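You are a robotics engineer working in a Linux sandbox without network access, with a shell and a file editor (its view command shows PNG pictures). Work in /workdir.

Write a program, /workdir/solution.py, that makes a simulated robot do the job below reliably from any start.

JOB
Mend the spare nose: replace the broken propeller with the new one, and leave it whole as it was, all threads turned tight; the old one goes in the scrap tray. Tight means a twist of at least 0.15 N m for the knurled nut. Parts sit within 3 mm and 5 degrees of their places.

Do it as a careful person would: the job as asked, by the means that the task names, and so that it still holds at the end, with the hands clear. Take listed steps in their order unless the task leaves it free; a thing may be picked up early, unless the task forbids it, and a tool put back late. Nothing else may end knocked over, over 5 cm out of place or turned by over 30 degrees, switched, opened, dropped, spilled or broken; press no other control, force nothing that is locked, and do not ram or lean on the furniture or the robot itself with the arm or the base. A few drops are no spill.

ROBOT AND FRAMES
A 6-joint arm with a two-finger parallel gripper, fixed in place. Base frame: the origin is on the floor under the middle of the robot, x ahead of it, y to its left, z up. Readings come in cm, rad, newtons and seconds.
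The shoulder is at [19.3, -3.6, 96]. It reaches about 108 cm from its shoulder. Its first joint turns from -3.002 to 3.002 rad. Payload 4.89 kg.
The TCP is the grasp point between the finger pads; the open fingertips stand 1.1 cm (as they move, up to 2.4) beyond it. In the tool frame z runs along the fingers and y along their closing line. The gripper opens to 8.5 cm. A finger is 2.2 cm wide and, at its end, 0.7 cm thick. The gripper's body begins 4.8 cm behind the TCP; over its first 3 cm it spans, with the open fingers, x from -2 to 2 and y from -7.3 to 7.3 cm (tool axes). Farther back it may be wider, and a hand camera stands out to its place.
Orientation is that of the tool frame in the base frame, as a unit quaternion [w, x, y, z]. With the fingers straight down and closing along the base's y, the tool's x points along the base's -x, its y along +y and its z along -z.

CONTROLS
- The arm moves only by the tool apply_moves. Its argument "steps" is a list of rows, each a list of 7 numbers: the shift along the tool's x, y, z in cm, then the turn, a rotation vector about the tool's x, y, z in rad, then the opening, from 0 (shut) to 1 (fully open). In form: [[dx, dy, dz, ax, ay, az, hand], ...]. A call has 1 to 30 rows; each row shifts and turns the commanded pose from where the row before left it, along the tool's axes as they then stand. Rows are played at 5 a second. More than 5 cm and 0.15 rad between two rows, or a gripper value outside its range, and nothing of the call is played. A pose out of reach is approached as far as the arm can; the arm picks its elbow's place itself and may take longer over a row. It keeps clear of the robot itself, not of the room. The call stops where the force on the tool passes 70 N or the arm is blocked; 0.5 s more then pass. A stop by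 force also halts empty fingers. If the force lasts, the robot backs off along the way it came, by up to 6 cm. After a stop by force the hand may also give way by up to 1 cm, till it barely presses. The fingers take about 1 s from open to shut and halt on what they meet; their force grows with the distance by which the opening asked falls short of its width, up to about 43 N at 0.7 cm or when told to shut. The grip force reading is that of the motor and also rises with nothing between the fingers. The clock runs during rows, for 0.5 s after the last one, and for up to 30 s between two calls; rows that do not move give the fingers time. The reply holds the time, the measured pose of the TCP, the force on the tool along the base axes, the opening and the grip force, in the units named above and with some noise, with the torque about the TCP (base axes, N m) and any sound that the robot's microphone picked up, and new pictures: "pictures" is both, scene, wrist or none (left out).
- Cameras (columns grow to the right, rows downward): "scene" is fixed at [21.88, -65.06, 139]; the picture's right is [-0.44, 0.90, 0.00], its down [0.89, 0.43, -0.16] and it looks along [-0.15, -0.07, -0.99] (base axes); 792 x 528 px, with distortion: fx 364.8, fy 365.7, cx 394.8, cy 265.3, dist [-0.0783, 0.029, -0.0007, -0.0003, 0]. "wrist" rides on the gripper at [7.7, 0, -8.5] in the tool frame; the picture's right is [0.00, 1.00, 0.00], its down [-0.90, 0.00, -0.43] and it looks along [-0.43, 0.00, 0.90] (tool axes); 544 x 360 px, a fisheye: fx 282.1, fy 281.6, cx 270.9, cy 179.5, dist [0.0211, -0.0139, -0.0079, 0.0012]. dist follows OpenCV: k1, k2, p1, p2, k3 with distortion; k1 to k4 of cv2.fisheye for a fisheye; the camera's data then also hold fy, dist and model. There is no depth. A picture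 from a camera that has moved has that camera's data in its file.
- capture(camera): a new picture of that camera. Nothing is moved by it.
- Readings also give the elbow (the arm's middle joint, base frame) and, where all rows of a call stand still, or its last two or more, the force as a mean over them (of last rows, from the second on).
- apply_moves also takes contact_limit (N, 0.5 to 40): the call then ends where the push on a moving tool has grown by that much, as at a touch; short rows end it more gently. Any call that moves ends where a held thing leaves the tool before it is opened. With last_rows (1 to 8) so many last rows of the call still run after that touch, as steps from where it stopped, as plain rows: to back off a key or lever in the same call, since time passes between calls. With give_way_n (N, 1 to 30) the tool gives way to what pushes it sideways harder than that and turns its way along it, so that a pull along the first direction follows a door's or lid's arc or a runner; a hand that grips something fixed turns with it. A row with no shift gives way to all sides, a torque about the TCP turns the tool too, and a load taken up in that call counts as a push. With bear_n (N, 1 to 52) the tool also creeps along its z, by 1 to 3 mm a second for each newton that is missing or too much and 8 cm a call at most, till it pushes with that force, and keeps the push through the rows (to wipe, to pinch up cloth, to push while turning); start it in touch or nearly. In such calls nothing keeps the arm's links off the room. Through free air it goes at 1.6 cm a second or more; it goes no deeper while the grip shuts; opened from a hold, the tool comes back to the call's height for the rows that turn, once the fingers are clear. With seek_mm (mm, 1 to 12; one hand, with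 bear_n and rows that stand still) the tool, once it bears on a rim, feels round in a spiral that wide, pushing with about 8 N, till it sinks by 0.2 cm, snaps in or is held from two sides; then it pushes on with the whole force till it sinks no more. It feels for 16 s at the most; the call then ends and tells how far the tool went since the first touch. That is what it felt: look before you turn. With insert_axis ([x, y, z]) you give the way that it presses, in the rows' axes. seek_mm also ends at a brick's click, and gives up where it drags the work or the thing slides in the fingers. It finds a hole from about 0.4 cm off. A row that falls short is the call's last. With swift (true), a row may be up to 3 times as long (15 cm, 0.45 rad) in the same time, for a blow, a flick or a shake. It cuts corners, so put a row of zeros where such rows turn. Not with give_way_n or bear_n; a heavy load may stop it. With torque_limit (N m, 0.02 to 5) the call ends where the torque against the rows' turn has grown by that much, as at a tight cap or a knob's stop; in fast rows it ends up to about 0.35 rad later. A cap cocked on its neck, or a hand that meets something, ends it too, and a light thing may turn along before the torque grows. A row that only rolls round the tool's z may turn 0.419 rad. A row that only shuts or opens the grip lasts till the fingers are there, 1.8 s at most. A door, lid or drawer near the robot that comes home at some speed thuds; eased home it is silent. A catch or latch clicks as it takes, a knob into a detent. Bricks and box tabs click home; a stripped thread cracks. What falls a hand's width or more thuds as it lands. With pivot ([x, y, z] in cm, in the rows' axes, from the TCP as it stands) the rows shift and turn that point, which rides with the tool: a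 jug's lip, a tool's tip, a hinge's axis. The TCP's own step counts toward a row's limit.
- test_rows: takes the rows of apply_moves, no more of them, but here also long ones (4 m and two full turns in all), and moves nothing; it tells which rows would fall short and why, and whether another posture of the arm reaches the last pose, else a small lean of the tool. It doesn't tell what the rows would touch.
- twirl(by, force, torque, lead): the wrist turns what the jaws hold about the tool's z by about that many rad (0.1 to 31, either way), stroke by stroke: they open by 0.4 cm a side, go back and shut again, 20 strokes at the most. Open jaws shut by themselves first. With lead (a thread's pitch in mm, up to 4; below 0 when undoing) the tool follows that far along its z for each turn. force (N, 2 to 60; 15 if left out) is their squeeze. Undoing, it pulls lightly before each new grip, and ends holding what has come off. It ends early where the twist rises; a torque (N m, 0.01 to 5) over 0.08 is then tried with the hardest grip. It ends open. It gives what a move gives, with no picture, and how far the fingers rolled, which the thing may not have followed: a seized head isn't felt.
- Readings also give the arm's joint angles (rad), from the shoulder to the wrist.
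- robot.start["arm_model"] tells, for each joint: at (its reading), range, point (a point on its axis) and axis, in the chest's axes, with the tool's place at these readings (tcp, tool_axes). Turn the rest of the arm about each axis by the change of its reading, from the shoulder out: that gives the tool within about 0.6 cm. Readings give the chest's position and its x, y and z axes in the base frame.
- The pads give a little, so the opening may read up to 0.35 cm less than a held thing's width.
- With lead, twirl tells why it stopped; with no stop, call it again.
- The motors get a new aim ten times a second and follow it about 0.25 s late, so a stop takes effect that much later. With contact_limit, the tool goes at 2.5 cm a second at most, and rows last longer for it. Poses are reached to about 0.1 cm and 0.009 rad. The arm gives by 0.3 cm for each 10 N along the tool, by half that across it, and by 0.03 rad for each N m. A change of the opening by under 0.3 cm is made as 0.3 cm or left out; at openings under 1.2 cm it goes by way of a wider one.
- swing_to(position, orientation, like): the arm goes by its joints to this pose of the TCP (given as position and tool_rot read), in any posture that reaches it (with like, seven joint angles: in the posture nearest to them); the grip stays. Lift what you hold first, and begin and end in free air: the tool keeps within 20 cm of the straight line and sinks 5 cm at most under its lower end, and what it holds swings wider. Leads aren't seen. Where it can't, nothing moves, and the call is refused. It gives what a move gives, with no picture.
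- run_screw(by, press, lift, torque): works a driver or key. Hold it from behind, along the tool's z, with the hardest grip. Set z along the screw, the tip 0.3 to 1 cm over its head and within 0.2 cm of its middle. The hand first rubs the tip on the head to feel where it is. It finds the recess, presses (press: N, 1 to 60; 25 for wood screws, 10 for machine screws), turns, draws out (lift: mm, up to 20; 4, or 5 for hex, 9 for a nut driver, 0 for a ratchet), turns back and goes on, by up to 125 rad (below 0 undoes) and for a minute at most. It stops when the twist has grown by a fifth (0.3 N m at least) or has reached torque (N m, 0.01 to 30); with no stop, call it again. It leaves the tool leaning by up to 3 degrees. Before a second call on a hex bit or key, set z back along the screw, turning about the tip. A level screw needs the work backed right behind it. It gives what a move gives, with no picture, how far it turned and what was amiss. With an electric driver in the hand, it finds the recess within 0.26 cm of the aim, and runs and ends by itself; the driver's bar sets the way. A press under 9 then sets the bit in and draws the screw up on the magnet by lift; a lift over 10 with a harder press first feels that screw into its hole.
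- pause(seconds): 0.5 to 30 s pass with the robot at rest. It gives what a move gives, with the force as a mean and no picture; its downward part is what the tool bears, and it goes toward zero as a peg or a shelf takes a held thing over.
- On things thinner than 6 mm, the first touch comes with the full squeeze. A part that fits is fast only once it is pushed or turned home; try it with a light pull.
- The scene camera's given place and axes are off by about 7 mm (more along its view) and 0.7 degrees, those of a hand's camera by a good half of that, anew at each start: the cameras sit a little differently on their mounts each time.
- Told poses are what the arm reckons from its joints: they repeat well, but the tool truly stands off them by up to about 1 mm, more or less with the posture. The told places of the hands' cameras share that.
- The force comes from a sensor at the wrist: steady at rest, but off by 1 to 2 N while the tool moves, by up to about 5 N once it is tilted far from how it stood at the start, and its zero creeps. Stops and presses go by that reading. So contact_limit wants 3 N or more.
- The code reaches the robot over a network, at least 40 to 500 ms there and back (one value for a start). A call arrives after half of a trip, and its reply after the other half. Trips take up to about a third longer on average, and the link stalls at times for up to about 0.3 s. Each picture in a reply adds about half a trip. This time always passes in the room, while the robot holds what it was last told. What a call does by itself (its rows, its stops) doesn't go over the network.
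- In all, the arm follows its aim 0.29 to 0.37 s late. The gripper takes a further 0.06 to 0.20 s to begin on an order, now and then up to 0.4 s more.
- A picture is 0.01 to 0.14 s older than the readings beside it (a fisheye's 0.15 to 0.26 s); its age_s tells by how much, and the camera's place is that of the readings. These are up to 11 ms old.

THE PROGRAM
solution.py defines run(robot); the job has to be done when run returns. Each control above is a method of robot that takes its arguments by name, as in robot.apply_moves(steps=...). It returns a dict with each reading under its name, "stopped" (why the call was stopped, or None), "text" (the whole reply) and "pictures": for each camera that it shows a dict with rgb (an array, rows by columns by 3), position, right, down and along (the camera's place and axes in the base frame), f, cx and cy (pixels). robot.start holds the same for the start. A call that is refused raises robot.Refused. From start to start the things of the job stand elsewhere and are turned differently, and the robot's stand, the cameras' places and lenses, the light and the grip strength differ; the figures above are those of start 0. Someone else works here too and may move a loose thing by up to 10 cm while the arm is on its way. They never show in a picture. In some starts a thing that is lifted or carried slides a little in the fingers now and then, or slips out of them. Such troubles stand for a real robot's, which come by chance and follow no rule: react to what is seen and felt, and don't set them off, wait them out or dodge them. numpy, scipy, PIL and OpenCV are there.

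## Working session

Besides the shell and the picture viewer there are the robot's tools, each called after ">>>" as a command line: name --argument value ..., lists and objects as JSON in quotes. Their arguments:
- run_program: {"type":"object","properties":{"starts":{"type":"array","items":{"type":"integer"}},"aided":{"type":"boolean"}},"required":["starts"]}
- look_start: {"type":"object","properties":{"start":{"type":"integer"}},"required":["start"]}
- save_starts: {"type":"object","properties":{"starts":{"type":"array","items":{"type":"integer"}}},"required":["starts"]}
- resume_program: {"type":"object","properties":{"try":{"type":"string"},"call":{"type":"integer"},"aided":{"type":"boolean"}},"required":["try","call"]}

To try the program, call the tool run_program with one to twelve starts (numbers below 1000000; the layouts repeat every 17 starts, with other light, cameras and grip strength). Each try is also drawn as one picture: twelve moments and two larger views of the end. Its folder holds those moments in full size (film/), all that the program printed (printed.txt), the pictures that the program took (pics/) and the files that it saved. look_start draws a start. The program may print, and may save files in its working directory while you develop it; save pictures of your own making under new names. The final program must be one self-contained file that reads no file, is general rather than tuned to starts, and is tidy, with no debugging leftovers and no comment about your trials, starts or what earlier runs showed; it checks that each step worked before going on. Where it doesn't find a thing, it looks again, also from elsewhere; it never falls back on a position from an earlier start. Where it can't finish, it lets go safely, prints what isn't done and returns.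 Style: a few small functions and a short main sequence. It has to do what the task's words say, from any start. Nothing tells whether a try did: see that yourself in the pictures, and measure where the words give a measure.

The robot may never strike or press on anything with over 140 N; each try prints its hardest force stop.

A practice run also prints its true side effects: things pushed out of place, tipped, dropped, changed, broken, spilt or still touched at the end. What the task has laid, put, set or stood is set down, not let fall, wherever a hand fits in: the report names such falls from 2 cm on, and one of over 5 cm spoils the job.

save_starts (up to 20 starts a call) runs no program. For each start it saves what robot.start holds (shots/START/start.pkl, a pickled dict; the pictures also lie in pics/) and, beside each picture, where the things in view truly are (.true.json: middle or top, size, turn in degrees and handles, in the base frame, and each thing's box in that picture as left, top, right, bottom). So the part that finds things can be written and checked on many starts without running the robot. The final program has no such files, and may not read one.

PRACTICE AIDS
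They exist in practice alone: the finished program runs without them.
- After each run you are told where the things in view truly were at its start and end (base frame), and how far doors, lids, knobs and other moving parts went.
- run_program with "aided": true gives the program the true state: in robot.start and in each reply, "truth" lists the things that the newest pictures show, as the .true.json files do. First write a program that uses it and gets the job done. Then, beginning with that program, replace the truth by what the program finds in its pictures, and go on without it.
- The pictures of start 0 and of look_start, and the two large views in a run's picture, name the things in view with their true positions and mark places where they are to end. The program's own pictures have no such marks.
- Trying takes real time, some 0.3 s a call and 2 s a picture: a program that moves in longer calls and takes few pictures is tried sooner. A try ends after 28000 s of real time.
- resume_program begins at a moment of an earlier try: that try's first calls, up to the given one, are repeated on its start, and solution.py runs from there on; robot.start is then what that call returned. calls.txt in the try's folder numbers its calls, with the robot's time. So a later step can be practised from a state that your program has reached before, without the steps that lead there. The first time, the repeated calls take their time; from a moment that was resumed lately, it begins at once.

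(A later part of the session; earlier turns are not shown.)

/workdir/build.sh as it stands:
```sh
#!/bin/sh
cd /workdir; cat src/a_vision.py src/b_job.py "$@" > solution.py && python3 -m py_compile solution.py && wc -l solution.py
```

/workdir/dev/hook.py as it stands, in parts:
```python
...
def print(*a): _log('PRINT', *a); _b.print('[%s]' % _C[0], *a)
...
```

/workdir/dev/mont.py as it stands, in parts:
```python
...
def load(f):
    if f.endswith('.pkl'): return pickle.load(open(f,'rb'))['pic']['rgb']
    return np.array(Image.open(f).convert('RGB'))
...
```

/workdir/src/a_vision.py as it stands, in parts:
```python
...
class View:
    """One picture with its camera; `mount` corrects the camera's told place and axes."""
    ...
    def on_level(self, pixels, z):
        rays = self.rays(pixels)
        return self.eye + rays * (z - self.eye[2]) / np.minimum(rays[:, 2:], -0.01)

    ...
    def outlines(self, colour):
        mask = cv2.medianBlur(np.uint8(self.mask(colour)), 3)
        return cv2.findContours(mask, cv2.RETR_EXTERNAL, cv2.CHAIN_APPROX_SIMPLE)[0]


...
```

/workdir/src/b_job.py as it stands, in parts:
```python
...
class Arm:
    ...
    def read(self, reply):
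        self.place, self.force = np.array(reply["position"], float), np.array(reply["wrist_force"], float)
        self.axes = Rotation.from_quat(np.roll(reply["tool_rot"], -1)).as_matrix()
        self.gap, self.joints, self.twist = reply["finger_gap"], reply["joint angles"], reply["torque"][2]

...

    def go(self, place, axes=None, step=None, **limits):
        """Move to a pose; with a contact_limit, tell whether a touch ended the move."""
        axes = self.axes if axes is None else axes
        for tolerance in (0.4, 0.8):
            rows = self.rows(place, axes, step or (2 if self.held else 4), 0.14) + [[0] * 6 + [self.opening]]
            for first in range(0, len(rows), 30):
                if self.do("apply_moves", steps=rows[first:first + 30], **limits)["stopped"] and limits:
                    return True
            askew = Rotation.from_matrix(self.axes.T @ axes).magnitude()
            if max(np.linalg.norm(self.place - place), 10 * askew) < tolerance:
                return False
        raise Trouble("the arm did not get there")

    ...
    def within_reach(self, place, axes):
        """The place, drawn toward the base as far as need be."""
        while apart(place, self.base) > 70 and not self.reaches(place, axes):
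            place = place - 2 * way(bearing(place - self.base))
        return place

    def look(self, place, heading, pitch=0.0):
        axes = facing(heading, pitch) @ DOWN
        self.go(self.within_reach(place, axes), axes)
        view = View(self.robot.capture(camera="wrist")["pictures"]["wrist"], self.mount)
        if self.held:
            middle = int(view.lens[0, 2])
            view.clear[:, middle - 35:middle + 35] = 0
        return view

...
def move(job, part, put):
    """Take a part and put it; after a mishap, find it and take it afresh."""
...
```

```bash
cd /workdir && ls runs | tail -20 && cat dev/hook.py dev/drops.py dev/plan_*.py
```

```text
020_start108
020_start109
020_start110
020_start111
020_start112
020_start113
021_start114
021_start115
021_start116
021_start117
022_start115
022_start116
022_start117
022_start118
023_start115
023_start116
023_start117
024_start115
024_start116
024_start117


# ======== development hook
import pickle as _pk, builtins as _b, traceback as _tb
_LOG = open('log.txt', 'w'); _N = [0]; _T = {}; _C = [0]; _JOB = []
def _log(*a): _b.print(*a, file=_LOG, flush=True)
def print(*a): _log('PRINT', *a); _b.print('[%s]' % _C[0], *a)
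np.set_printoptions(precision=2, suppress=True, linewidth=200)
_SKIP = ('elbow','joint angles','chest position','chest axes','clock','position','torque','wrist_force','finger_gap','gripper_force','tool_rot',"joints allow a turn about the tool's z of",'mean force')
class _Spy:
    def __init__(s, r): s.r = r; s.start = r.start; s.Refused = r.Refused; s.last = r.start
    def __getattr__(s, name):
        def call(**k):
            if name == 'apply_moves' and 'DROP' in globals(): k = DROP(s, k)
            l = getattr(s.r, name)(**k); _C[0] += 1
            for t in l.get('truth') or []: _T[t['name']] = t
            if name == 'capture':
                _N[0] += 1; _pk.dump(dict(pic=l['pictures'][k['camera']], truth=l.get('truth'), mount=_JOB[0].arm.mount), open('%03d.pkl' % _N[0], 'wb')); _log('  pic', _N[0])
            elif name == 'test_rows':
                if 'every row' not in l['text']: _log('  test', l['text'][:110])
            else:
                s.last = l
                _log('  #%d' % _C[0], name[:5], l.get('clock'), l.get('position'), l.get('wrist_force'), l['torque'][2], l.get('finger_gap'), 'q7 %.1f' % l['joint angles'][6], {a: b for a, b in k.items() if a not in ('steps', 'position', 'orientation')} or '', *[x[:150] for x in l['text'].split('\n') if x.split(':')[0] not in _SKIP and 'changed by as much' not in x])
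            return l
        return call
def _wrap(name):
    f = globals()[name]
    def g(*a, **k):
        _log(name.upper(), *[x.name if isinstance(x, Part) else np.array(x) if isinstance(x, tuple) else getattr(x, '__name__', x) for x in a[1:] if isinstance(x, Part) or not isinstance(x, (list, View, Sighting, product)) and np.ndim(x) < 2], k or '')
        r = f(*a, **k)
        if r is not None and name not in ('find_nose', 'rack_spots'): _log(' ->', name, *(r[:2] if name == 'sight' else [r]))
        if name == 'sight':
            t = [v for n, v in _T.items() if a[1].name in n]
            if t: _log('    truth', t[0].get('centre'), t[0].get('foot_top_z'), t[0].get('yaw'), t[0].get('tilt'))
        return r
    g.__name__ = name; globals()[name] = g
for _n in ('sight', 'grasp', 'park', 'scrap', 'fit', 'lower', 'find_tray', 'calibrate', 'measure_shaft', 'rack_spots', 'find_nose', 'best_stance', 'cone_pose'): _wrap(_n)
_init = Job.__init__
def _i(s, r): _init(s, r); _JOB.append(s)
Job.__init__ = _i
_run = run
def run(robot): _run(_Spy(robot))

def _truth(job, part):
    t = [v for n, v in _T.items() if part.name in n]
    if not t: return None
    t = t[0]; u = way(job.heading + np.pi / 2); u = u * np.sign(u @ (job.tip - job.spots[NUT][0])); v = np.cross(UP, u); d = np.array(t['centre']) - job.tip
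    return 'u %.1f v %.1f z %s tilt %s yaw %s' % (d @ u, d @ v, t['foot_top_z'], t.get('tilt'), t.get('yaw'))
def _drop(job, part, a, b, rng):
    arm = job.arm
    while not take(job, part, []):
        if arm.held: park(job, part)
    rise(job)
    if rng.random() < 0.5: a, b = b, a
    axes = facing(job.heading) @ DOWN if part is not NEW else arm.axes
    arm.go(arm.within_reach(job.over(a), axes), axes)
    rows = arm.rows(arm.within_reach(job.over(b), axes), axes, 2, 0.14); k = int(rng.integers(1, len(rows)))
    rows = rows[:k + 2]
    for r in rows[k - 1:]: r[6] = (part.width + 1.2) / 8.5
    arm.held = None; arm.opening = rows[-1][6]
    arm.do('apply_moves', steps=rows); arm.stay()
    job.places[part] = at(arm.place, job.bench)
    _T.clear(); arm.look(at(arm.place, 104), arm.outward(arm.place))
    print('DROPPED', part.name, _truth(job, part))
def _recover(job, part, put):
    n = _C[0]
    move(job, part, put); _T.clear(); job.arm.look(job.over(job.places[part]), job.arm.outward(job.places[part]))
    print('   recovered in', _C[0] - n, _truth(job, part))
def _run(robot):
    rng = np.random.default_rng(int(robot.start['pictures']['scene']['rgb'].sum()))
    job = Job(robot); survey(job)
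    try: PLAN(job, rng)
    except Trouble as t: print('FAILED', t)
    withdraw(job)

def PLAN(job, rng):
    for k in range(5):
        _drop(job, CONE, job.tip, job.spots[CONE][0], rng); _recover(job, CONE, park)

def PLAN(job, rng):
    move(job, CONE, park); measure_shaft(job); move(job, NUT, park); move(job, WASHER, park)
    for k in range(2):
        _drop(job, OLD, job.tip, job.tray, rng); _recover(job, OLD, scrap)
    home = job.places[NEW]
    for k in range(3):
        _drop(job, NEW, job.tip, home, rng); _recover(job, NEW, fit_propeller)

def PLAN(job, rng):
    move(job, CONE, park); measure_shaft(job); move(job, NUT, park); move(job, WASHER, park)
    for k in range(8):
        part = (NUT, WASHER)[k % 2]
        _drop(job, part, job.tip, job.spots[part][0], rng); _recover(job, part, park)
```

```bash
cd /workdir && grep -n -E "PRINT|best_stance|GRASP|cone_pose|test" runs/024_start115/log.txt | head -70; echo; grep -n -E "PRINT|best_stance|GRASP|cone_pose|test" runs/024_start117/log.txt | tail -45
```

```text
37:GRASP spinner cone [ 16.83 -74.89  84.34] [-2.36  0.    0.  ] 0 {'feel': False}
51:PRINT DROPPED spinner cone u -22.7 v -5.6 z [72.3, 79.1] tilt 119 yaw -169.0
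63:PRINT spinner cone: the arm did not get there
76:PRINT spinner cone: the arm did not get there
89:PRINT spinner cone: the arm did not get there
102:PRINT spinner cone: the arm did not get there
115:PRINT spinner cone: the arm did not get there
128:PRINT spinner cone: the arm did not get there
141:PRINT spinner cone: the arm did not get there
154:PRINT spinner cone: the arm did not get there
167:PRINT spinner cone: the arm did not get there
169:PRINT FAILED gave up on the spinner cone

266:GRASP spinner cone [  8.77 -82.66  74.57] [3.79 0.45 0.  ] 
291: -> cone_pose (array([  4.09, -79.6 ,  74.52]), np.float64(0.0), 0)
293: -> best_stance (np.float64(-0.5235987755982985), 0, 0)
294:GRASP spinner cone [  4.08 -79.6   74.47] [-0.52  0.    0.  ] 0.0 {'feel': False}
314:PRINT    recovered in 92 u -14.3 v -6.1 z [74.8, 79.3] tilt 0 yaw -20.0
323: -> cone_pose (array([  5.94, -79.75,  74.53]), np.float64(0.0), 0)
324:GRASP spinner cone [  5.94 -79.76  74.51] [-2.36  0.    0.  ] 0.0 {'feel': False}
338:PRINT DROPPED spinner cone u -8.6 v 1.1 z [72.4, 79.0] tilt 122 yaw 103.0
349: -> cone_pose (array([ 16.96, -77.99,  76.35]), np.float64(0.3715497132934574), 2.08)
351: -> best_stance (np.float64(0.3715497132934574), 0.45, 0)
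352:GRASP spinner cone [ 16.15 -78.31  74.46] [0.37 0.45 0.  ] 
357:PRINT spinner cone: something is in the way of the hand
369: -> cone_pose (array([ 16.96, -77.99,  76.37]), np.float64(0.3694255811645441), 2.08)
371: -> best_stance (np.float64(0.3694255811645441), 0.25, 0)
372:GRASP spinner cone [ 16.15 -78.3   74.49] [0.37 0.25 0.  ] 
377:PRINT spinner cone: something is in the way of the hand
389: -> cone_pose (array([ 16.95, -77.99,  76.36]), np.float64(0.38067412290322905), 2.08)
391: -> best_stance (np.float64(0.38067412290322905), 0.45, 0)
392:GRASP spinner cone [ 16.14 -78.31  74.48] [0.38 0.45 0.  ] 
397:PRINT spinner cone: something is in the way of the hand
409: -> cone_pose (array([ 16.96, -78.03,  76.35]), np.float64(0.3464475036338377), 2.08)
411: -> best_stance (np.float64(0.3464475036338377), 0, 0)
412:GRASP spinner cone [ 16.14 -78.33  74.46] [0.35 0.   0.  ] 
417:PRINT spinner cone: something is in the way of the hand
429: -> cone_pose (array([ 16.97, -78.01,  76.39]), np.float64(0.35609921308164827), 2.08)
431: -> best_stance (np.float64(0.35609921308164827), 0.25, 0)
432:GRASP spinner cone [ 16.15 -78.31  74.5 ] [0.36 0.25 0.  ] 
437:PRINT spinner cone: something is in the way of the hand
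449: -> cone_pose (array([ 16.95, -78.02,  76.45]), np.float64(0.36782407616027607), 2.08)
451: -> best_stance (np.float64(0.36782407616027607), 0.45, 0)
452:GRASP spinner cone [ 16.13 -78.34  74.56] [0.37 0.45 0.  ] 
457:PRINT spinner cone: something is in the way of the hand
469: -> cone_pose (array([ 16.96, -78.02,  76.42]), np.float64(0.35282065221559433), 2.08)
471: -> best_stance (np.float64(0.35282065221559433), -0.4, 0)
472:GRASP spinner cone [ 16.14 -78.32  74.54] [ 0.35 -0.4   0.  ] 
477:PRINT spinner cone: something is in the way of the hand
489: -> cone_pose (array([ 16.99, -78.03,  76.43]), np.float64(0.35602533966810357), 2.08)
491: -> best_stance (np.float64(0.35602533966810357), 0, 0)
492:GRASP spinner cone [ 16.17 -78.33  74.55] [0.36 0.   0.  ] 
497:PRINT spinner cone: something is in the way of the hand
509: -> cone_pose (array([ 16.95, -78.03,  76.33]), np.float64(0.3466848766297014), 2.08)
511: -> best_stance (np.float64(0.3466848766297014), 0.25, 0)
512:GRASP spinner cone [ 16.12 -78.33  74.44] [0.35 0.25 0.  ] 
517:PRINT spinner cone: something is in the way of the hand
521:PRINT FAILED gave up on the spinner cone
```

```bash
cd /workdir && sed -n 45,80p runs/024_start115/log.txt | cut -c1-260; echo; sed -n 338,360p runs/024_start117/log.txt | cut -c1-260
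```

```text
  #40 apply 72.3 [16.94, -74.88, 92.77] [0.0, -0.5, -0.3] -0.01 4.0 q7 0.8 
  #41 apply 75.1 [2.24, -69.05, 92.73] [0.4, -0.5, -0.2] -0.01 4.0 q7 0.5 
  #43 apply 77.3 [11.69, -73.29, 92.9] [-0.2, -0.1, -0.1] 0.0 5.17 q7 0.7  heard: thud
  #44 apply 78.7 [11.67, -73.3, 92.92] [-0.2, -0.3, 0.2] 0.0 5.17 q7 0.7 
  #46 apply 81.0 [11.62, -73.36, 103.99] [0.2, -0.5, 0.1] -0.01 5.17 q7 -0.0 
  pic 14
PRINT DROPPED spinner cone u -22.7 v -5.6 z [72.3, 79.1] tilt 119 yaw -169.0
SIGHT spinner cone [ 11.67 -73.3   73.84] 
  #49 apply 85.0 [11.68, -73.24, 92.85] [-0.2, -0.8, 0.5] 0.0 8.51 q7 -1.6 
  pic 15
  #52 apply 91.1 [11.73, -73.32, 92.88] [0.0, -1.0, 0.2] 0.0 8.51 q7 1.6 
  pic 16
    truth [-3.1, -62.7, 75.7] [72.3, 79.1] -169.0 119
  #54 apply 95.4 [17.2, -62.77, 105.74] [0.2, -1.0, 0.0] -0.03 8.51 q7 -0.4 
  pic 17
SIGHT spinner cone [ -3.47 -62.49  74.54] 
  #56 apply 97.9 [-1.41, -62.9, 94.14] [0.4, -0.4, 0.1] -0.01 8.51 q7 -1.5  out of reach, approached as far as the arm can: row 7 (row 7: the arm would meet the robot's body; short by 2.5 cm and 0.087 rad)
  #57 apply 98.9 [-1.38, -62.9, 94.16] [0.1, -0.3, 0.4] -0.01 8.51 q7 -1.5  out of reach, approached as far as the arm can: row 1 (row 1: the arm would meet the robot's body; short by 2.5 cm and 0.087 rad)
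PRINT spinner cone: the arm did not get there
  #58 apply 100.3 [-1.38, -62.9, 94.15] [0.0, -0.5, 0.1] -0.01 8.51 q7 -1.5 
SIGHT spinner cone [ 11.67 -73.3   73.84] 
  #60 apply 102.5 [11.67, -73.27, 92.78] [0.2, -0.2, 0.1] -0.01 8.51 q7 -1.6 
  pic 18
  #63 apply 108.6 [11.62, -73.26, 92.81] [0.0, -0.3, 0.2] -0.02 8.51 q7 1.6 
  pic 19
    truth [-3.1, -62.7, 75.7] [72.3, 79.1] -169.0 119
  #65 apply 112.9 [17.16, -62.88, 105.94] [0.1, -0.3, -0.8] -0.02 8.51 q7 -0.4 
  pic 20
SIGHT spinner cone [ -3.48 -62.47  74.54] 
  #67 apply 115.4 [-1.31, -62.73, 94.09] [0.3, -0.2, -0.1] 0.01 8.51 q7 -1.5  out of reach, approached as far as the arm can: row 7 (row 7: the arm would meet the robot's body; short by 2.6 cm and 0.087 rad)
  #68 apply 116.4 [-1.29, -62.77, 94.11] [0.1, 0.1, 0.0] -0.01 8.51 q7 -1.5  out of reach, approached as far as the arm can: row 1 (row 1: the arm would meet the robot's body; short by 2.5 cm and 0.105 rad)
PRINT spinner cone: the arm did not get there
  #69 apply 117.8 [-1.29, -62.77, 94.11] [-0.1, -0.5, -0.3] -0.01 8.51 q7 -1.5 
SIGHT spinner cone [ 11.67 -73.3   73.84] 
  #71 apply 120.0 [11.68, -73.31, 92.8] [-0.1, -0.9, 0.1] -0.02 8.51 q7 -1.6 
  pic 21

PRINT DROPPED spinner cone u -8.6 v 1.1 z [72.4, 79.0] tilt 122 yaw 103.0
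SIGHT spinner cone [ 10.38 -81.96  73.66] 
  #352 apply 642.3 [10.42, -81.97, 92.74] [0.6, 0.4, 0.4] 0.02 8.53 q7 -1.6 
  pic 44
  #355 apply 648.2 [15.7, -78.43, 92.69] [0.2, 0.2, -0.4] 0.01 8.53 q7 1.6 
  pic 45
  #358 apply 654.3 [15.71, -78.45, 92.63] [0.5, 0.3, -0.1] 0.0 8.53 q7 -1.6 
  pic 46
 -> sight [ 15.74 -78.43  73.74] [0. 0. 0.]
    truth [15.1, -78.7, 75.7] [72.4, 79.0] 103.0 122
CONE_POSE [ 15.74 -78.43  75.14] 
 -> cone_pose (array([ 16.96, -77.99,  76.35]), np.float64(0.3715497132934574), 2.08)
BEST_STANCE spinner cone {'liked': 0.45}
 -> best_stance (np.float64(0.3715497132934574), 0.45, 0)
GRASP spinner cone [ 16.15 -78.31  74.46] [0.37 0.45 0.  ] 
  #361 apply 656.9 [15.71, -78.45, 92.64] [0.2, 0.5, -0.4] 0.0 5.43 q7 -1.6 
  #363 apply 658.9 [12.68, -79.65, 92.64] [0.7, 0.3, -0.4] 0.02 5.43 q7 -2.0 
  #365 apply 663.6 [12.72, -79.66, 84.39] [0.8, -0.1, 0.4] 0.04 5.43 q7 -2.2 {'contact_limit': 5}
  #366 apply 665.8 [13.63, -79.35, 82.35] [0.4, 0.1, 1.2] 0.03 5.43 q7 -2.2 {'contact_limit': 5}
PRINT spinner cone: something is in the way of the hand
  #367 apply 667.6 [13.63, -79.36, 82.36] [0.7, -0.2, 0.4] 0.03 6.63 q7 -2.2 
  #368 apply 670.5 [11.97, -79.94, 85.95] [0.9, 0.0, 0.2] 0.01 6.63 q7 -2.2 
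  #370 apply 672.5 [12.01, -79.92, 92.71] [0.1, 0.5, -0.1] 0.0 6.63 q7 -2.0 
```

```bash
cd /workdir && python3 - <<'E'
p='src/b_job.py'; s=open(p).read()
s=s.replace('''    def go(self, place, axes=None, step=None, **limits):
        """Move to a pose; with a contact_limit, tell whether a touch ended the move."""
        axes = self.axes if axes is None else axes
        for tolerance in (0.4, 0.8):''','''    def go(self, place, axes=None, step=None, slack=0.4, **limits):
        """Move to a pose; with a contact_limit, tell whether a touch ended the move."""
        axes = self.axes if axes is None else axes
        for tolerance in (slack, 2 * slack):''')
s=s.replace('''        self.go(self.within_reach(place, axes), axes)
        view =''','''        self.go(self.within_reach(place, axes), axes, slack=5)
        view =''')
open(p,'w').write(s)
E
./build.sh dev/hook.py dev/drops.py dev/plan_small.py
```

```text
984 solution.py
```

>>> run_program --starts '[103,108,115,117]' --aided true

```text
start 103: the program ran to its end; ended at 447 s after 149 calls; force stops 0; side effects: none; picture: runs/025_start103/film.png
truly, at the start (base frame, cm): new propeller middle [31.0, -53.7, 76.5], turned -45.0 degrees; spinner cone middle [24.0, -67.8, 86.8], turned -135.0 degrees; broken propeller middle [23.0, -68.8, 83.9], turned -135.0 degrees; scrap tray top [9.8, -77.5, 74.4], turned -114.0 degrees; red tape gun middle [40.8, -44.4, 76.9], turned -43.0 degrees; propeller leaflet middle [43.2, -85.9, 87.3], turned -136.0 degrees
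truly, at the end (base frame, cm): new propeller middle [31.0, -53.7, 76.5], turned -45.0 degrees; thick washer middle [12.7, -58.9, 75.1], turned -135.0 degrees; knurled nut middle [18.1, -54.9, 76.0], turned -31.0 degrees; spinner cone middle [9.5, -62.0, 77.1], turned -134.0 degrees; broken propeller middle [23.0, -68.8, 83.9], turned -135.0 degrees; scrap tray top [9.8, -77.5, 74.4], turned -114.0 degrees; red tape gun middle [40.8, -44.4, 76.9], turned -43.0 degrees; scrap tray middle [9.8, -77.5, 75.3], turned -114.0 degrees; propeller leaflet middle [43.2, -85.9, 87.3], turned -136.0 degrees
truly, parts that move: brown carton right wall turns from 90 (shut) to 0 (open) degrees: 2 at the start, 2 to 2 on the way, 2 at the end; brown carton right top flap turns from 90 (shut) to 0 (open) degrees: -0 at the start, -0 to -0 on the way, -0 at the end; brown carton right bottom flap turns from 90 (shut) to 0 (open) degrees: -0 at the start, -0 to -0 on the way, -0 at the end; brown carton back wall turns from 90 (shut) to 0 (open) degrees: 178 at the start, 178 to 178 on the way, 178 at the end; brown carton back top flap turns from 90 (shut) to 0 (open) degrees: 0 at the start, 0 to 0 on the way, 0 at the end; brown carton back bottom flap turns from 90 (shut) to 0 (open) degrees: 0 at the start, 0 to 0 on the way, 0 at the end
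[122] DROPPED knurled nut u -13.3 v 4.9 z [74.3, 77.7] tilt 90 yaw -31.0
[146] FAILED the knurled nut is nowhere to be seen

start 108: the program ran to its end; ended at 932 s after 468 calls; force stops 0; side effects: none; picture: runs/025_start108/film.png
truly, at the start (base frame, cm): new propeller middle [27.5, -71.4, 76.5], turned -45.0 degrees; spinner cone middle [20.4, -85.5, 86.8], turned -135.0 degrees; broken propeller middle [19.5, -86.4, 83.9], turned -135.0 degrees; scrap tray top [12.5, -96.4, 74.4], turned -127.0 degrees; red tape gun middle [37.2, -62.1, 76.9], turned -43.0 degrees; brown carton back bottom flap middle [45.1, -39.1, 75.0], turned to 0.0 degrees (shut 90.0, open 0.0); brown carton back wall middle [50.7, -44.7, 75.0], turned to 178.0 degrees (shut 90.0, open 0.0); brown carton back top flap middle [56.3, -50.3, 75.0], turned to 0.0 degrees (shut 90.0, open 0.0)
truly, at the end (base frame, cm): new propeller middle [27.5, -71.4, 76.5], turned -45.0 degrees; thick washer middle [14.0, -81.2, 74.3], turned 74.0 degrees; knurled nut middle [12.6, -72.9, 75.3], turned 139.0 degrees; spinner cone middle [5.8, -79.7, 77.1], turned -134.0 degrees; broken propeller middle [19.5, -86.4, 83.9], turned -135.0 degrees; scrap tray top [11.9, -95.9, 74.4], turned -127.0 degrees; red tape gun middle [37.2, -62.1, 76.9], turned -43.0 degrees; scrap tray middle [11.9, -95.9, 75.3], turned -127.0 degrees
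truly, parts that move: brown carton back bottom flap turns from 90 (shut) to 0 (open) degrees: 0 at the start, 0 to 0 on the way, 0 at the end; brown carton back wall turns from 90 (shut) to 0 (open) degrees: 178 at the start, 178 to 178 on the way, 178 at the end; brown carton back top flap turns from 90 (shut) to 0 (open) degrees: 0 at the start, 0 to 0 on the way, 0 at the end; brown carton right wall turns from 90 (shut) to 0 (open) degrees: 2 at the start, 2 to 2 on the way, 2 at the end; brown carton right top flap turns from 90 (shut) to 0 (open) degrees: -0 at the start, -0 to -0 on the way, -0 at the end; brown carton right bottom flap turns from 90 (shut) to 0 (open) degrees: -0 at the start, -0 to -0 on the way, -0 at the end
[147] DROPPED knurled nut u -9.3 v 7.7 z [74.0, 75.0] tilt 180 yaw -149.0
[179] knurled nut: it slipped out of the fingers
[215]    recovered in 68 u -14.5 v 3.3 z [74.8, 75.8] tilt 180 yaw 139.0
[241] DROPPED washer u -7.7 v -1.4 z [74.0, 74.7] tilt 0 yaw 73.0
[257] washer: something is in the way of the hand
[283] washer: the fingers did not get hold of it
[309] washer: the fingers did not get hold of it
[329] washer: something is in the way of the hand
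[355] washer: the fingers did not get hold of it
[375] washer: the fingers did not get hold of it
[398] washer: something is in the way of the hand
[433] washer: something is in the way of the hand
[458] washer: something is in the way of the hand
[464] FAILED gave up on the washer

start 115: the program ran to its end; ended at 809 s after 333 calls; force stops 0; side effects: none; picture: runs/025_start115/film.png
truly, at the start (base frame, cm): new propeller middle [24.0, -60.7, 76.5], turned -45.0 degrees; spinner cone middle [16.9, -74.9, 86.8], turned -135.0 degrees; broken propeller middle [15.9, -75.8, 83.9], turned -135.0 degrees; scrap tray top [-2.5, -84.4, 74.4], turned -139.0 degrees; brown carton back bottom flap middle [41.5, -28.5, 75.0], turned to 0.0 degrees (shut 90.0, open 0.0); brown carton right bottom flap middle [39.9, -30.7, 74.4], turned to -0.0 degrees (shut 90.0, open 0.0); brown carton back wall middle [47.1, -34.1, 75.0], turned to 178.0 degrees (shut 90.0, open 0.0); brown carton right wall middle [45.2, -36.0, 74.4], turned to 2.0 degrees (shut 90.0, open 0.0); red tape gun middle [33.7, -51.5, 76.9], turned -43.0 degrees; brown carton right top flap middle [50.5, -41.3, 74.4], turned to -0.0 degrees (shut 90.0, open 0.0); brown carton back top flap middle [52.7, -39.6, 75.0], turned to 0.0 degrees (shut 90.0, open 0.0); brown carton front bottom flap middle [51.1, -18.9, 74.2], turned to 0.0 degrees (shut 90.0, open 0.0); brown carton left bottom flap middle [53.3, -17.2, 74.8], turned to 0.0 degrees (shut 90.0, open 0.0); brown carton left wall middle [58.6, -22.6, 74.8], turned to 2.0 degrees (shut 90.0, open 0.0); brown carton front top flap middle [62.3, -30.1, 74.2], turned to 0.0 degrees (shut 90.0, open 0.0); brown carton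 left top flap middle [63.9, -27.9, 74.8], turned to 0.0 degrees (shut 90.0, open 0.0)
truly, at the end (base frame, cm): new propeller middle [24.0, -60.7, 76.5], turned -45.0 degrees; thick washer middle [11.4, -72.1, 75.5], turned -144.0 degrees; knurled nut middle [9.0, -62.3, 75.3], turned 104.0 degrees; spinner cone middle [2.2, -69.0, 77.1], turned -135.0 degrees; broken propeller middle [15.9, -75.8, 83.9], turned -135.0 degrees; scrap tray top [-2.5, -84.4, 74.4], turned -139.0 degrees; red tape gun middle [33.7, -51.5, 76.9], turned -43.0 degrees; scrap tray middle [-2.5, -84.4, 75.3], turned -139.0 degrees
truly, parts that move: brown carton back bottom flap turns from 90 (shut) to 0 (open) degrees: 0 at the start, 0 to 0 on the way, 0 at the end; brown carton right bottom flap turns from 90 (shut) to 0 (open) degrees: -0 at the start, -0 to -0 on the way, -0 at the end; brown carton back wall turns from 90 (shut) to 0 (open) degrees: 178 at the start, 178 to 178 on the way, 178 at the end; brown carton right wall turns from 90 (shut) to 0 (open) degrees: 2 at the start, 2 to 2 on the way, 2 at the end; brown carton right top flap turns from 90 (shut) to 0 (open) degrees: -0 at the start, -0 to -0 on the way, -0 at the end; brown carton back top flap turns from 90 (shut) to 0 (open) degrees: 0 at the start, 0 to 0 on the way, 0 at the end; brown carton front bottom flap turns from 90 (shut) to 0 (open) degrees: 0 at the start, 0 to 0 on the way, 0 at the end; brown carton left bottom flap turns from 90 (shut) to 0 (open) degrees: 0 at the start, 0 to 0 on the way, 0 at the end
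[123] DROPPED knurled nut u -9.6 v -4.6 z [74.0, 75.0] tilt 180 yaw -152.0
[154]    recovered in 31 u -14.4 v 3.2 z [74.8, 75.8] tilt 180 yaw 104.0
[174] DROPPED washer u -5.7 v -2.0 z [75.2, 75.9] tilt 0 yaw -144.0
[190] washer: something is in the way of the hand
[207] washer: something is in the way of the hand
[224] washer: something is in the way of the hand
[241] washer: something is in the way of the hand
[258] washer: something is in the way of the hand
[275] washer: something is in the way of the hand
[292] washer: something is in the way of the hand
[309] washer: something is in the way of the hand
[326] washer: something is in the way of the hand
[330] FAILED gave up on the washer

start 117: the program ran to its end; ended at 483 s after 182 calls; force stops 0; side effects: prop nut on the floor; picture: runs/025_start117/film.png
truly, at the start (base frame, cm): new propeller middle [27.5, -71.4, 76.5], turned -45.0 degrees; spinner cone middle [20.4, -85.5, 86.8], turned -135.0 degrees; broken propeller middle [19.5, -86.4, 83.9], turned -135.0 degrees; scrap tray top [6.9, -97.5, 74.4], turned -130.0 degrees; red tape gun middle [37.2, -62.1, 76.9], turned -43.0 degrees; brown carton right bottom flap middle [43.4, -41.3, 74.4], turned to -0.0 degrees (shut 90.0, open 0.0); brown carton back bottom flap middle [45.1, -39.1, 75.0], turned to 0.0 degrees (shut 90.0, open 0.0); brown carton right wall middle [48.7, -46.6, 74.4], turned to 2.0 degrees (shut 90.0, open 0.0); brown carton back wall middle [50.7, -44.7, 75.0], turned to 178.0 degrees (shut 90.0, open 0.0)
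truly, at the end (base frame, cm): new propeller middle [27.5, -71.4, 76.5], turned -45.0 degrees; thick washer middle [9.0, -76.5, 75.1], turned -135.0 degrees; knurled nut middle [-13.4, -27.9, 0.5], turned 34.0 degrees; spinner cone middle [5.9, -79.7, 77.1], turned -134.0 degrees; broken propeller middle [19.5, -86.4, 83.9], turned -135.0 degrees; scrap tray top [6.9, -97.5, 74.4], turned -130.0 degrees; red tape gun middle [37.2, -62.1, 76.9], turned -43.0 degrees; scrap tray middle [6.9, -97.5, 75.3], turned -130.0 degrees
truly, parts that move: brown carton right bottom flap turns from 90 (shut) to 0 (open) degrees: -0 at the start, -0 to -0 on the way, -0 at the end; brown carton back bottom flap turns from 90 (shut) to 0 (open) degrees: 0 at the start, 0 to 0 on the way, 0 at the end; brown carton right wall turns from 90 (shut) to 0 (open) degrees: 2 at the start, 2 to 2 on the way, 2 at the end; brown carton back wall turns from 90 (shut) to 0 (open) degrees: 178 at the start, 178 to 178 on the way, 178 at the end; brown carton right top flap turns from 90 (shut) to 0 (open) degrees: -0 at the start, -0 to -0 on the way, -0 at the end; brown carton back top flap turns from 90 (shut) to 0 (open) degrees: 0 at the start, 0 to 0 on the way, 0 at the end
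[146] DROPPED knurled nut u -64.6 v 16.7 z [0.0, 1.0] tilt 180 yaw 34.0
[178] FAILED the knurled nut is nowhere to be seen
```

```bash
cd /workdir && cat dev/mont.py; ls runs/025_start103 runs/025_start108 runs/025_start115 | head -120 | tr '\n' ' '; grep -n -E "PRINT|best_stance|GRASP| -> sight|pic" runs/025_start108/log.txt | sed -n 20,90p | cut -c1-150
```

```text
import sys,pickle,numpy as np,cv2
from PIL import Image
def load(f):
    if f.endswith('.pkl'): return pickle.load(open(f,'rb'))['pic']['rgb']
    return np.array(Image.open(f).convert('RGB'))
def mont(ims,cols,out,s=1):
    ims=[cv2.resize(i,None,fx=s,fy=s,interpolation=cv2.INTER_CUBIC) for i in ims]
    h=max(i.shape[0] for i in ims); w=max(i.shape[1] for i in ims)
    rows=(len(ims)+cols-1)//cols
    M=np.zeros((rows*h,cols*w,3),np.uint8)
    for k,i in enumerate(ims):
        if i.ndim==2: i=np.dstack([i]*3)
        M[k//cols*h:k//cols*h+i.shape[0],k%cols*w:k%cols*w+i.shape[1]]=i
    Image.fromarray(M).save(out)
if __name__=='__main__':
    cols=int(sys.argv[1]); s=float(sys.argv[2]); fs=sys.argv[3:]; crop=None
    if ',' in fs[0]: crop=list(map(int,fs[0].split(','))); fs=fs[1:]
    ims=[load(f) for f in fs]
    if crop: ims=[i[crop[1]:crop[3],crop[0]:crop[2]] for i in ims]
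    mont(ims,cols,'/tmp/v.png',s)
runs/025_start103: 001.pkl 002.pkl 003.pkl 004.pkl 005.pkl 006.pkl 007.pkl 008.pkl 009.pkl 010.pkl 011.pkl 012.pkl 013.pkl 014.pkl 015.pkl 016.pkl 017.pkl 018.pkl 019.pkl 020.pkl 021.pkl 022.pkl 023.pkl 024.pkl 025.pkl 026.pkl 027.pkl 028.pkl 029.pkl calls.txt film film.png log.txt pics printed.txt solution.py  runs/025_start108: 001.pkl 002.pkl 003.pkl 004.pkl 005.pkl 006.pkl 007.pkl 008.pkl 009.pkl 010.pkl 011.pkl 012.pkl 013.pkl 014.pkl 015.pkl 016.pkl 017.pkl 018.pkl 019.pkl 020.pkl 021.pkl 022.pkl 023.pkl 024.pkl 025.pkl 026.pkl 027.pkl 028.pkl 029.pkl 030.pkl 031.pkl 032.pkl 033.pkl 034.pkl 035.pkl 036.pkl 037.pkl 038.pkl 039.pkl 040.pkl 041.pkl 042.pkl 043.pkl 044.pkl 045.pkl 046.pkl 047.pkl 048.pkl 049.pkl 050.pkl 051.pkl 052.pkl 053.pkl 054.pkl 055.pkl 056.pkl 057.pkl 058.pkl 059.pkl 060.pkl 061.pkl calls.txt film film.png log.txt pics printed.txt solution.py  runs/025_start115: 001.pkl 002.pkl 003.pkl 004.pkl 005.pkl 006.pkl 007.pkl 008.pkl 009.pkl 010.pkl 011.pkl 70:GRASP knurled nut [ 20.38 -85.59  85.07] [-2.36  0.    0.  ] 0 {'feel': np.False_}
92:GRASP washer [ 20.44 -85.52  84.37] [-2.36  0.    0.  ] 0 {'feel': np.False_}
112:  pic 16
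114:  pic 17
115: -> sight [ 12.54 -73.16  74.88] [0. 0. 0.]
117:GRASP knurled nut [ 12.54 -73.16  74.88] [-2.36  0.    0.  ] 0.0 {'feel': np.True_}
132:  pic 18
133:PRINT DROPPED knurled nut u -9.3 v 7.7 z [74.0, 75.0] tilt 180 yaw -149.0
136:  pic 19
138:  pic 20
141:  pic 21
144:  pic 22
146:  pic 23
147: -> sight [ 19.39 -73.57  74.1 ] [0. 0. 0.]
150: -> best_stance (np.float64(-1.047197551196598), 0, 0)
151:GRASP knurled nut [ 19.39 -73.57  74.1 ] [-1.05  0.    0.  ] 0.0 {'feel': np.True_}
165:PRINT knurled nut: it slipped out of the fingers
171:  pic 24
173:  pic 25
174: -> sight [ 11.89 -73.66  74.95] [0. 0. 0.]
177: -> best_stance (np.float64(-2.0943951023931957), 0, 0)
178:GRASP knurled nut [ 11.89 -73.66  74.95] [-2.09  0.    0.  ] 0.0 {'feel': np.True_}
198:  pic 26
199:PRINT    recovered in 68 u -14.5 v 3.3 z [74.8, 75.8] tilt 180 yaw 139.0
202:  pic 27
204:  pic 28
205: -> sight [  9.07 -76.63  74.99] [0. 0. 0.]
207:GRASP washer [  9.07 -76.63  74.99] [-2.36  0.    0.  ] 0.0 {'feel': np.True_}
221:  pic 29
222:PRINT DROPPED washer u -7.7 v -1.4 z [74.0, 74.7] tilt 0 yaw 73.0
225:  pic 30
227:  pic 31
229:  pic 32
230: -> sight [ 14.1  -81.09  73.94] [0. 0. 0.]
233: -> best_stance (np.float64(-1.0471975511965972), 0, 0)
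234:GRASP washer [ 14.1  -81.09  73.94] [-1.05  0.    0.  ] 0.0 {'feel': np.True_}
239:PRINT washer: something is in the way of the hand
245:  pic 33
247:  pic 34
249:  pic 35
251:  pic 36
252: -> sight [ 14.03 -81.06  74.42] [0. 0. 0.]
255: -> best_stance (np.float64(-0.5235987755982985), 0, 0)
256:GRASP washer [ 14.03 -81.06  74.42] [-0.52  0.    0.  ] 0.0 {'feel': np.True_}
264:PRINT washer: the fingers did not get hold of it
270:  pic 37
272:  pic 38
274:  pic 39
276:  pic 40
277: -> sight [ 14.02 -81.07  74.34] [0. 0. 0.]
280: -> best_stance (np.float64(-1.0471975511965972), 0.25, 0)
281:GRASP washer [ 14.02 -81.07  74.34] [-1.05  0.25  0.  ] 0.0 {'feel': np.True_}
289:PRINT washer: the fingers did not get hold of it
295:  pic 41
297:  pic 42
299:  pic 43
300: -> sight [ 14.42 -81.07  72.91] [0. 0. 0.]
303: -> best_stance (np.float64(-0.5235987755982985), 0.25, 0)
304:GRASP washer [ 14.42 -81.07  72.91] [-0.52  0.25  0.  ] 0.0 {'feel': np.True_}
309:PRINT washer: something is in the way of the hand
315:  pic 44
317:  pic 45
319:  pic 46
321:  pic 47
322: -> sight [ 14.06 -81.11  74.02] [0. 0. 0.]
325: -> best_stance (np.float64(-1.0471975511965972), 0.45, 0)
326:GRASP washer [ 14.06 -81.11  74.02] [-1.05  0.45  0.  ] 0.0 {'feel': np.True_}
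334:PRINT washer: the fingers did not get hold of it
340:  pic 48
342:  pic 49
343: -> sight [ 13.98 -81.31  74.42] [0. 0. 0.]
```

```bash
cd /workdir && python3 dev/mont.py 3 1 runs/025_start108/029.pkl runs/025_start108/031.pkl runs/025_start108/032.pkl runs/025_start115/0{24,25,26}.pkl runs/025_start103/0{18,19,20}.pkl; sed -n 232,265p runs/025_start108/log.txt | grep "#" | cut -c1-170; grep -n -A14 "PRINT DROPPED washer" runs/025_start115/log.txt | grep -E "pic|sight"
```

```text
  #252 apply 594.2 [15.99, -82.33, 92.92] [0.9, -0.1, -0.6] 0.02 3.64 q7 -1.6 
  #254 apply 597.0 [14.06, -81.15, 92.9] [1.1, 0.5, -0.7] 0.02 3.64 q7 -0.6 
  #256 apply 601.8 [14.1, -81.17, 83.98] [1.3, 0.3, -0.1] 0.04 3.64 q7 -0.6 {'contact_limit': 5}
  #257 apply 603.3 [14.07, -81.17, 83.08] [1.4, 0.2, 0.5] 0.02 3.64 q7 -0.6 {'contact_limit': 5}
  #258 apply 605.1 [14.07, -81.17, 83.09] [1.5, 0.1, 0.1] 0.03 4.83 q7 -0.6 
  #259 apply 607.8 [14.09, -81.14, 87.09] [1.2, 0.3, -0.7] 0.01 4.83 q7 -0.6 
  #261 apply 609.3 [14.1, -81.14, 92.94] [1.0, 0.0, 0.0] 0.02 4.83 q7 -0.6 
  #263 apply 612.1 [14.14, -81.1, 92.94] [1.7, -0.5, 0.1] 0.02 8.53 q7 -1.6 
  #266 apply 618.5 [14.14, -81.06, 92.91] [1.0, 0.0, -0.6] 0.03 8.53 q7 1.6 
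  #269 apply 625.1 [14.15, -81.05, 92.9] [1.4, 0.4, -0.3] 0.03 8.53 q7 -1.6 
  #272 apply 628.7 [14.08, -81.1, 93.05] [0.7, 0.4, -0.7] 0.03 8.53 q7 -0.4 
  #275 apply 631.6 [14.08, -81.1, 93.05] [0.7, 0.3, -0.7] 0.02 3.6 q7 -0.4 
  #277 apply 633.9 [14.05, -81.11, 92.89] [1.3, -0.1, 0.1] 0.01 3.6 q7 -1.1 
  #279 apply 638.4 [14.03, -81.09, 84.38] [0.7, 0.0, 0.2] 0.02 3.6 q7 -1.1 {'contact_limit': 5}
  #280 apply 641.8 [14.02, -81.07, 78.39] [1.4, -0.4, 0.2] 0.03 3.6 q7 -1.1 {'contact_limit': 5}
  #281 apply 644.4 [14.04, -81.1, 77.46] [0.5, 0.1, 0.4] 0.02 3.6 q7 -1.1 {'contact_limit': 4}
  #282 apply 645.6 [14.01, -81.07, 77.68] [1.3, -0.2, -0.5] 0.02 3.6 q7 -1.1 
  #283 apply 647.6 [13.99, -81.06, 77.68] [0.6, 1.0, -0.2] 0.02 0.0 q7 -1.1 
  #284 apply 649.3 [14.0, -81.05, 77.68] [1.1, 0.0, -0.3] 0.02 1.19 q7 -1.1 
191-  pic 26
193-  pic 27
195-  pic 28
196- -> sight [ 11.31 -72.1   75.21] [0. 0. 0.]
```

View /tmp/v.png

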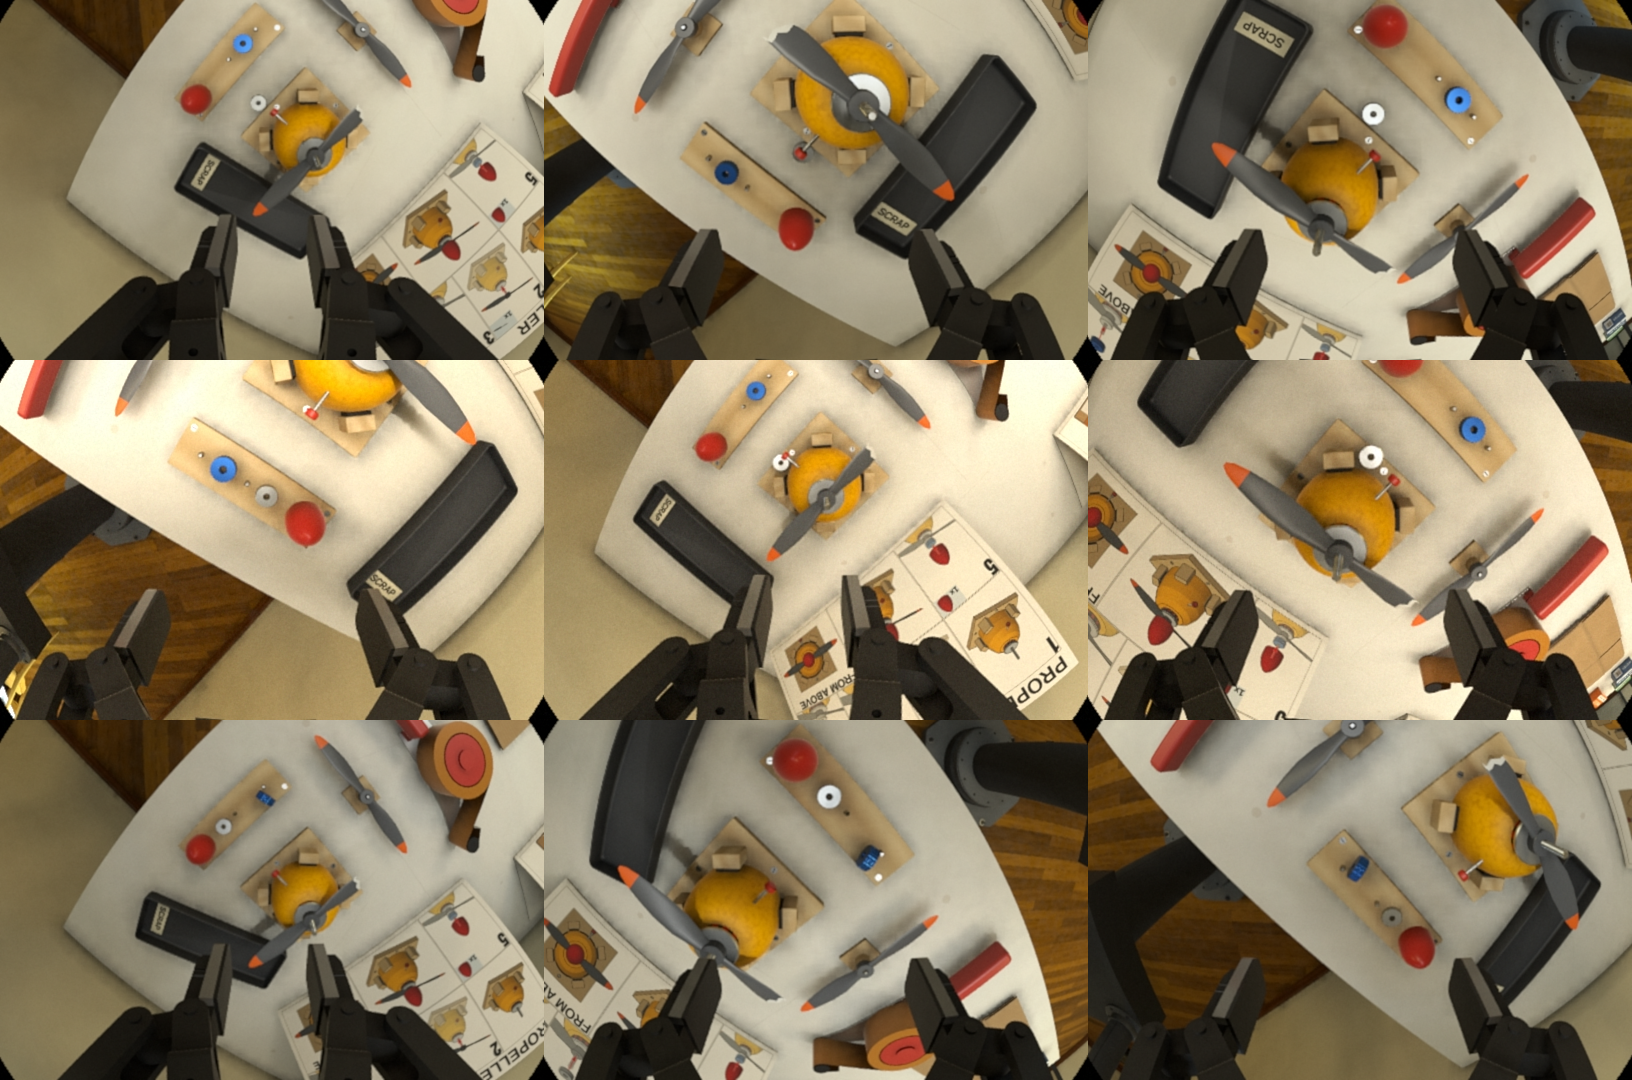

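```bash
cd /workdir && for f in $(grep -l -E "left the tool|slipped" runs/*/log.txt); do echo == $f; grep -B3 -A1 -E "left the tool" $f | cut -c1-230 | head -8; done; grep -n -A25 "PRINT DROPPED" runs/025_start103/log.txt | cut -c1-140 | grep -v "#"
```

```text
== runs/016_start11/log.txt
apply 233.3 [23.83, -81.95, 90.03] [0.2, -0.6, 0.2] [0.08, 0.04, -0.02] 2.37 False
apply 234.3 [23.83, -81.95, 91.02] [0.1, -0.1, -0.1] [-0.02, 0.01, 0.0] 2.37 False
   INHAND knurled nut [-0.12 -0.11  1.82] tilt 1 yaw -119.0 heading 61
apply 239.6 [16.76, -70.71, 90.9] [0.3, -0.3, 0.4] [0.03, 0.03, -0.01] 0.0 True heard: thud stopped in row 23: the held thing left the tool; the commanded pose is now the measured one
   INHAND knurled nut [-1.56  4.42 16.42] tilt 0 yaw 81.0 heading -116
== runs/020_start106/log.txt
  #38 apply 78.5 [65.05, -45.74, 91.16] [0.5, 0.0, -0.8] 0.01 4.0 q7 0.7  heard: pop
  #40 apply 80.2 [65.06, -45.7, 92.84] [0.1, -0.2, -1.1] -0.01 4.0 q7 0.7 
  #41 apply 82.5 [50.5, -51.91, 92.8] [0.7, -0.4, -0.4] 0.0 4.0 q7 0.5 
  #42 apply 84.3 [50.54, -51.99, 90.26] [-0.1, -0.1, 0.2] 0.02 1.57 q7 0.5 {'contact_limit': 5} heard: thud stopped in row 6: the held thing left the tool; the commanded pose is now the measured one
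PRINT spinner cone: it slipped out of the fingers
== runs/022_start116/log.txt
LOWER [  5.88 -72.53  74.6 ] 
  #165 apply 336.2 [6.16, -68.53, 92.84] [0.2, 0.7, -0.7] 0.07 3.77 q7 0.7 
  #166 apply 340.8 [6.13, -68.6, 84.85] [0.9, 0.5, -0.9] 0.0 3.77 q7 0.7 {'contact_limit': 5}
  #167 apply 343.7 [5.73, -71.37, 80.32] [0.7, 0.9, -0.6] 0.01 0.54 q7 0.7 {'contact_limit': 5} stopped in row 11: the held thing left the tool; the commanded pose is now the measured one
PRINT spinner cone: it slipped out of the fingers
--
PARK spinner cone 
LOWER [  5.88 -72.53  74.6 ] 
== runs/023_start116/log.txt
PRINT spinner cone: the arm did not get there
PARK spinner cone 
LOWER [  5.88 -72.53  74.66] 
  #191 apply 364.5 [3.4, -70.85, 92.92] [-2.1, 0.7, 0.3] -0.1 0.0 q7 0.7  heard: thud stopped in row 6: the held thing left the tool; the commanded pose is now the measured one
PRINT spinner cone: it slipped out of the fingers
== runs/023_start117/log.txt
  #92 apply 156.3 [8.38, -86.68, 78.39] [0.5, 0.3, 0.6] -0.06 5.51 q7 0.2 {'contact_limit': 4}
  #93 apply 158.3 [8.37, -86.63, 78.41] [-2.3, 0.2, 0.7] 0.01 3.93 q7 0.2 
  #94 apply 161.6 [7.47, -85.26, 82.09] [0.7, 0.3, 0.0] -0.08 3.93 q7 0.2 
  #96 apply 163.9 [7.5, -85.25, 92.78] [0.4, 0.3, 0.4] -0.04 2.37 q7 0.2  stopped in row 7: the held thing left the tool; the commanded pose is now the measured one
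PRINT spinner cone: it slipped out of the fingers
--
  test would fall short: row 5 (row 5: joint 3 at its end (1 is at the shoulder); short by 1.3 cm and 0.192 rad; no c
LOWER [  4.62 -78.93  76.44] 
== runs/025_start108/log.txt
  #173 apply 460.2 [19.34, -73.56, 80.53] [0.8, -0.1, -0.7] 0.0 2.48 q7 -0.5 
  #175 apply 462.7 [19.34, -73.53, 92.88] [0.4, -0.3, -0.9] -0.01 2.48 q7 -0.5 
  #177 apply 465.9 [12.56, -73.07, 92.94] [1.3, -0.1, -0.3] 0.0 2.41 q7 0.7 
  #179 apply 468.2 [12.57, -73.13, 88.98] [1.5, -0.4, 0.3] 0.0 0.0 q7 0.7 {'contact_limit': 5} heard: thud stopped in row 9: the held thing left the tool; the commanded pose is now the measured one
PRINT knurled nut: it slipped out of the fingers
132:PRINT DROPPED knurled nut u -13.3 v 4.9 z [74.3, 77.7] tilt 90 yaw -31.0
133-SIGHT knurled nut [ 18.9  -60.11  74.01] 
135-  pic 19
137-  pic 20
139-  pic 21
140-    truth [18.1, -54.9, 76.0] [74.3, 77.7] -31.0 90
142-  pic 22
144-  pic 23
146-  pic 24
148-  pic 25
150-  pic 26
152-  pic 27
155-  pic 28
156-PRINT FAILED the knurled nut is nowhere to be seen
```

```bash
cd /workdir && cat > dev/nutedge.py <<'E'
import sys,pickle; sys.path.insert(0,'src')
from a_vision import *
np.set_printoptions(precision=2,suppress=True)
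for k in range(17,29):
    d=pickle.load(open(f'runs/025_start103/{k:03d}.pkl','rb')); v=View(d['pic'],d['mount'])
    out=[]
    for o in v.outlines('blue'):
        hull=cv2.convexHull(o); a=cv2.contourArea(o)
        if a<4: continue
        m=cv2.moments(hull); z=75.6
        p=v.on_level([m['m10']/m['m00'],m['m01']/m['m00']],z)[0]
        sl=(v.eye[2]-z)/np.linalg.norm(v.eye-p)
        out.append((p[:2],round(a/cv2.contourArea(hull),2),round(sl*cv2.contourArea(np.float32(v.on_level(hull,z)[:,:2])),2)))
    print(k,out)
E
python3 dev/nutedge.py; python3 dev/mont.py 3 3 200,40,400,200 runs/025_start103/0{18,19,20}.pkl
```

```text
17 [(array([ 16.32, -55.45]), 0.99, np.float64(3.63))]
18 [(array([ 18.21, -55.1 ]), 0.95, np.float64(1.57))]
19 [(array([ 18.43, -54.86]), 0.87, np.float64(2.3))]
20 [(array([ 18.05, -55.14]), 0.94, np.float64(1.89))]
21 [(array([ 18.36, -54.92]), 0.95, np.float64(1.88))]
22 [(array([ 18.17, -55.13]), 0.95, np.float64(1.58))]
23 [(array([  45.88, -120.96]), 0.95, np.float64(4.04)), (array([ 18.39, -54.81]), 0.96, np.float64(1.72))]
24 [(array([  34.23, -124.66]), 0.97, np.float64(3.04)), (array([ 18.18, -54.95]), 0.95, np.float64(1.33))]
25 [(array([  42.16, -122.03]), 0.95, np.float64(4.0))]
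26 [(array([ 18.08, -55.25]), 0.97, np.float64(1.61))]
27 [(array([ 18.41, -54.77]), 0.94, np.float64(1.71))]
28 [(array([ 18.29, -54.84]), 0.96, np.float64(1.45))]
```

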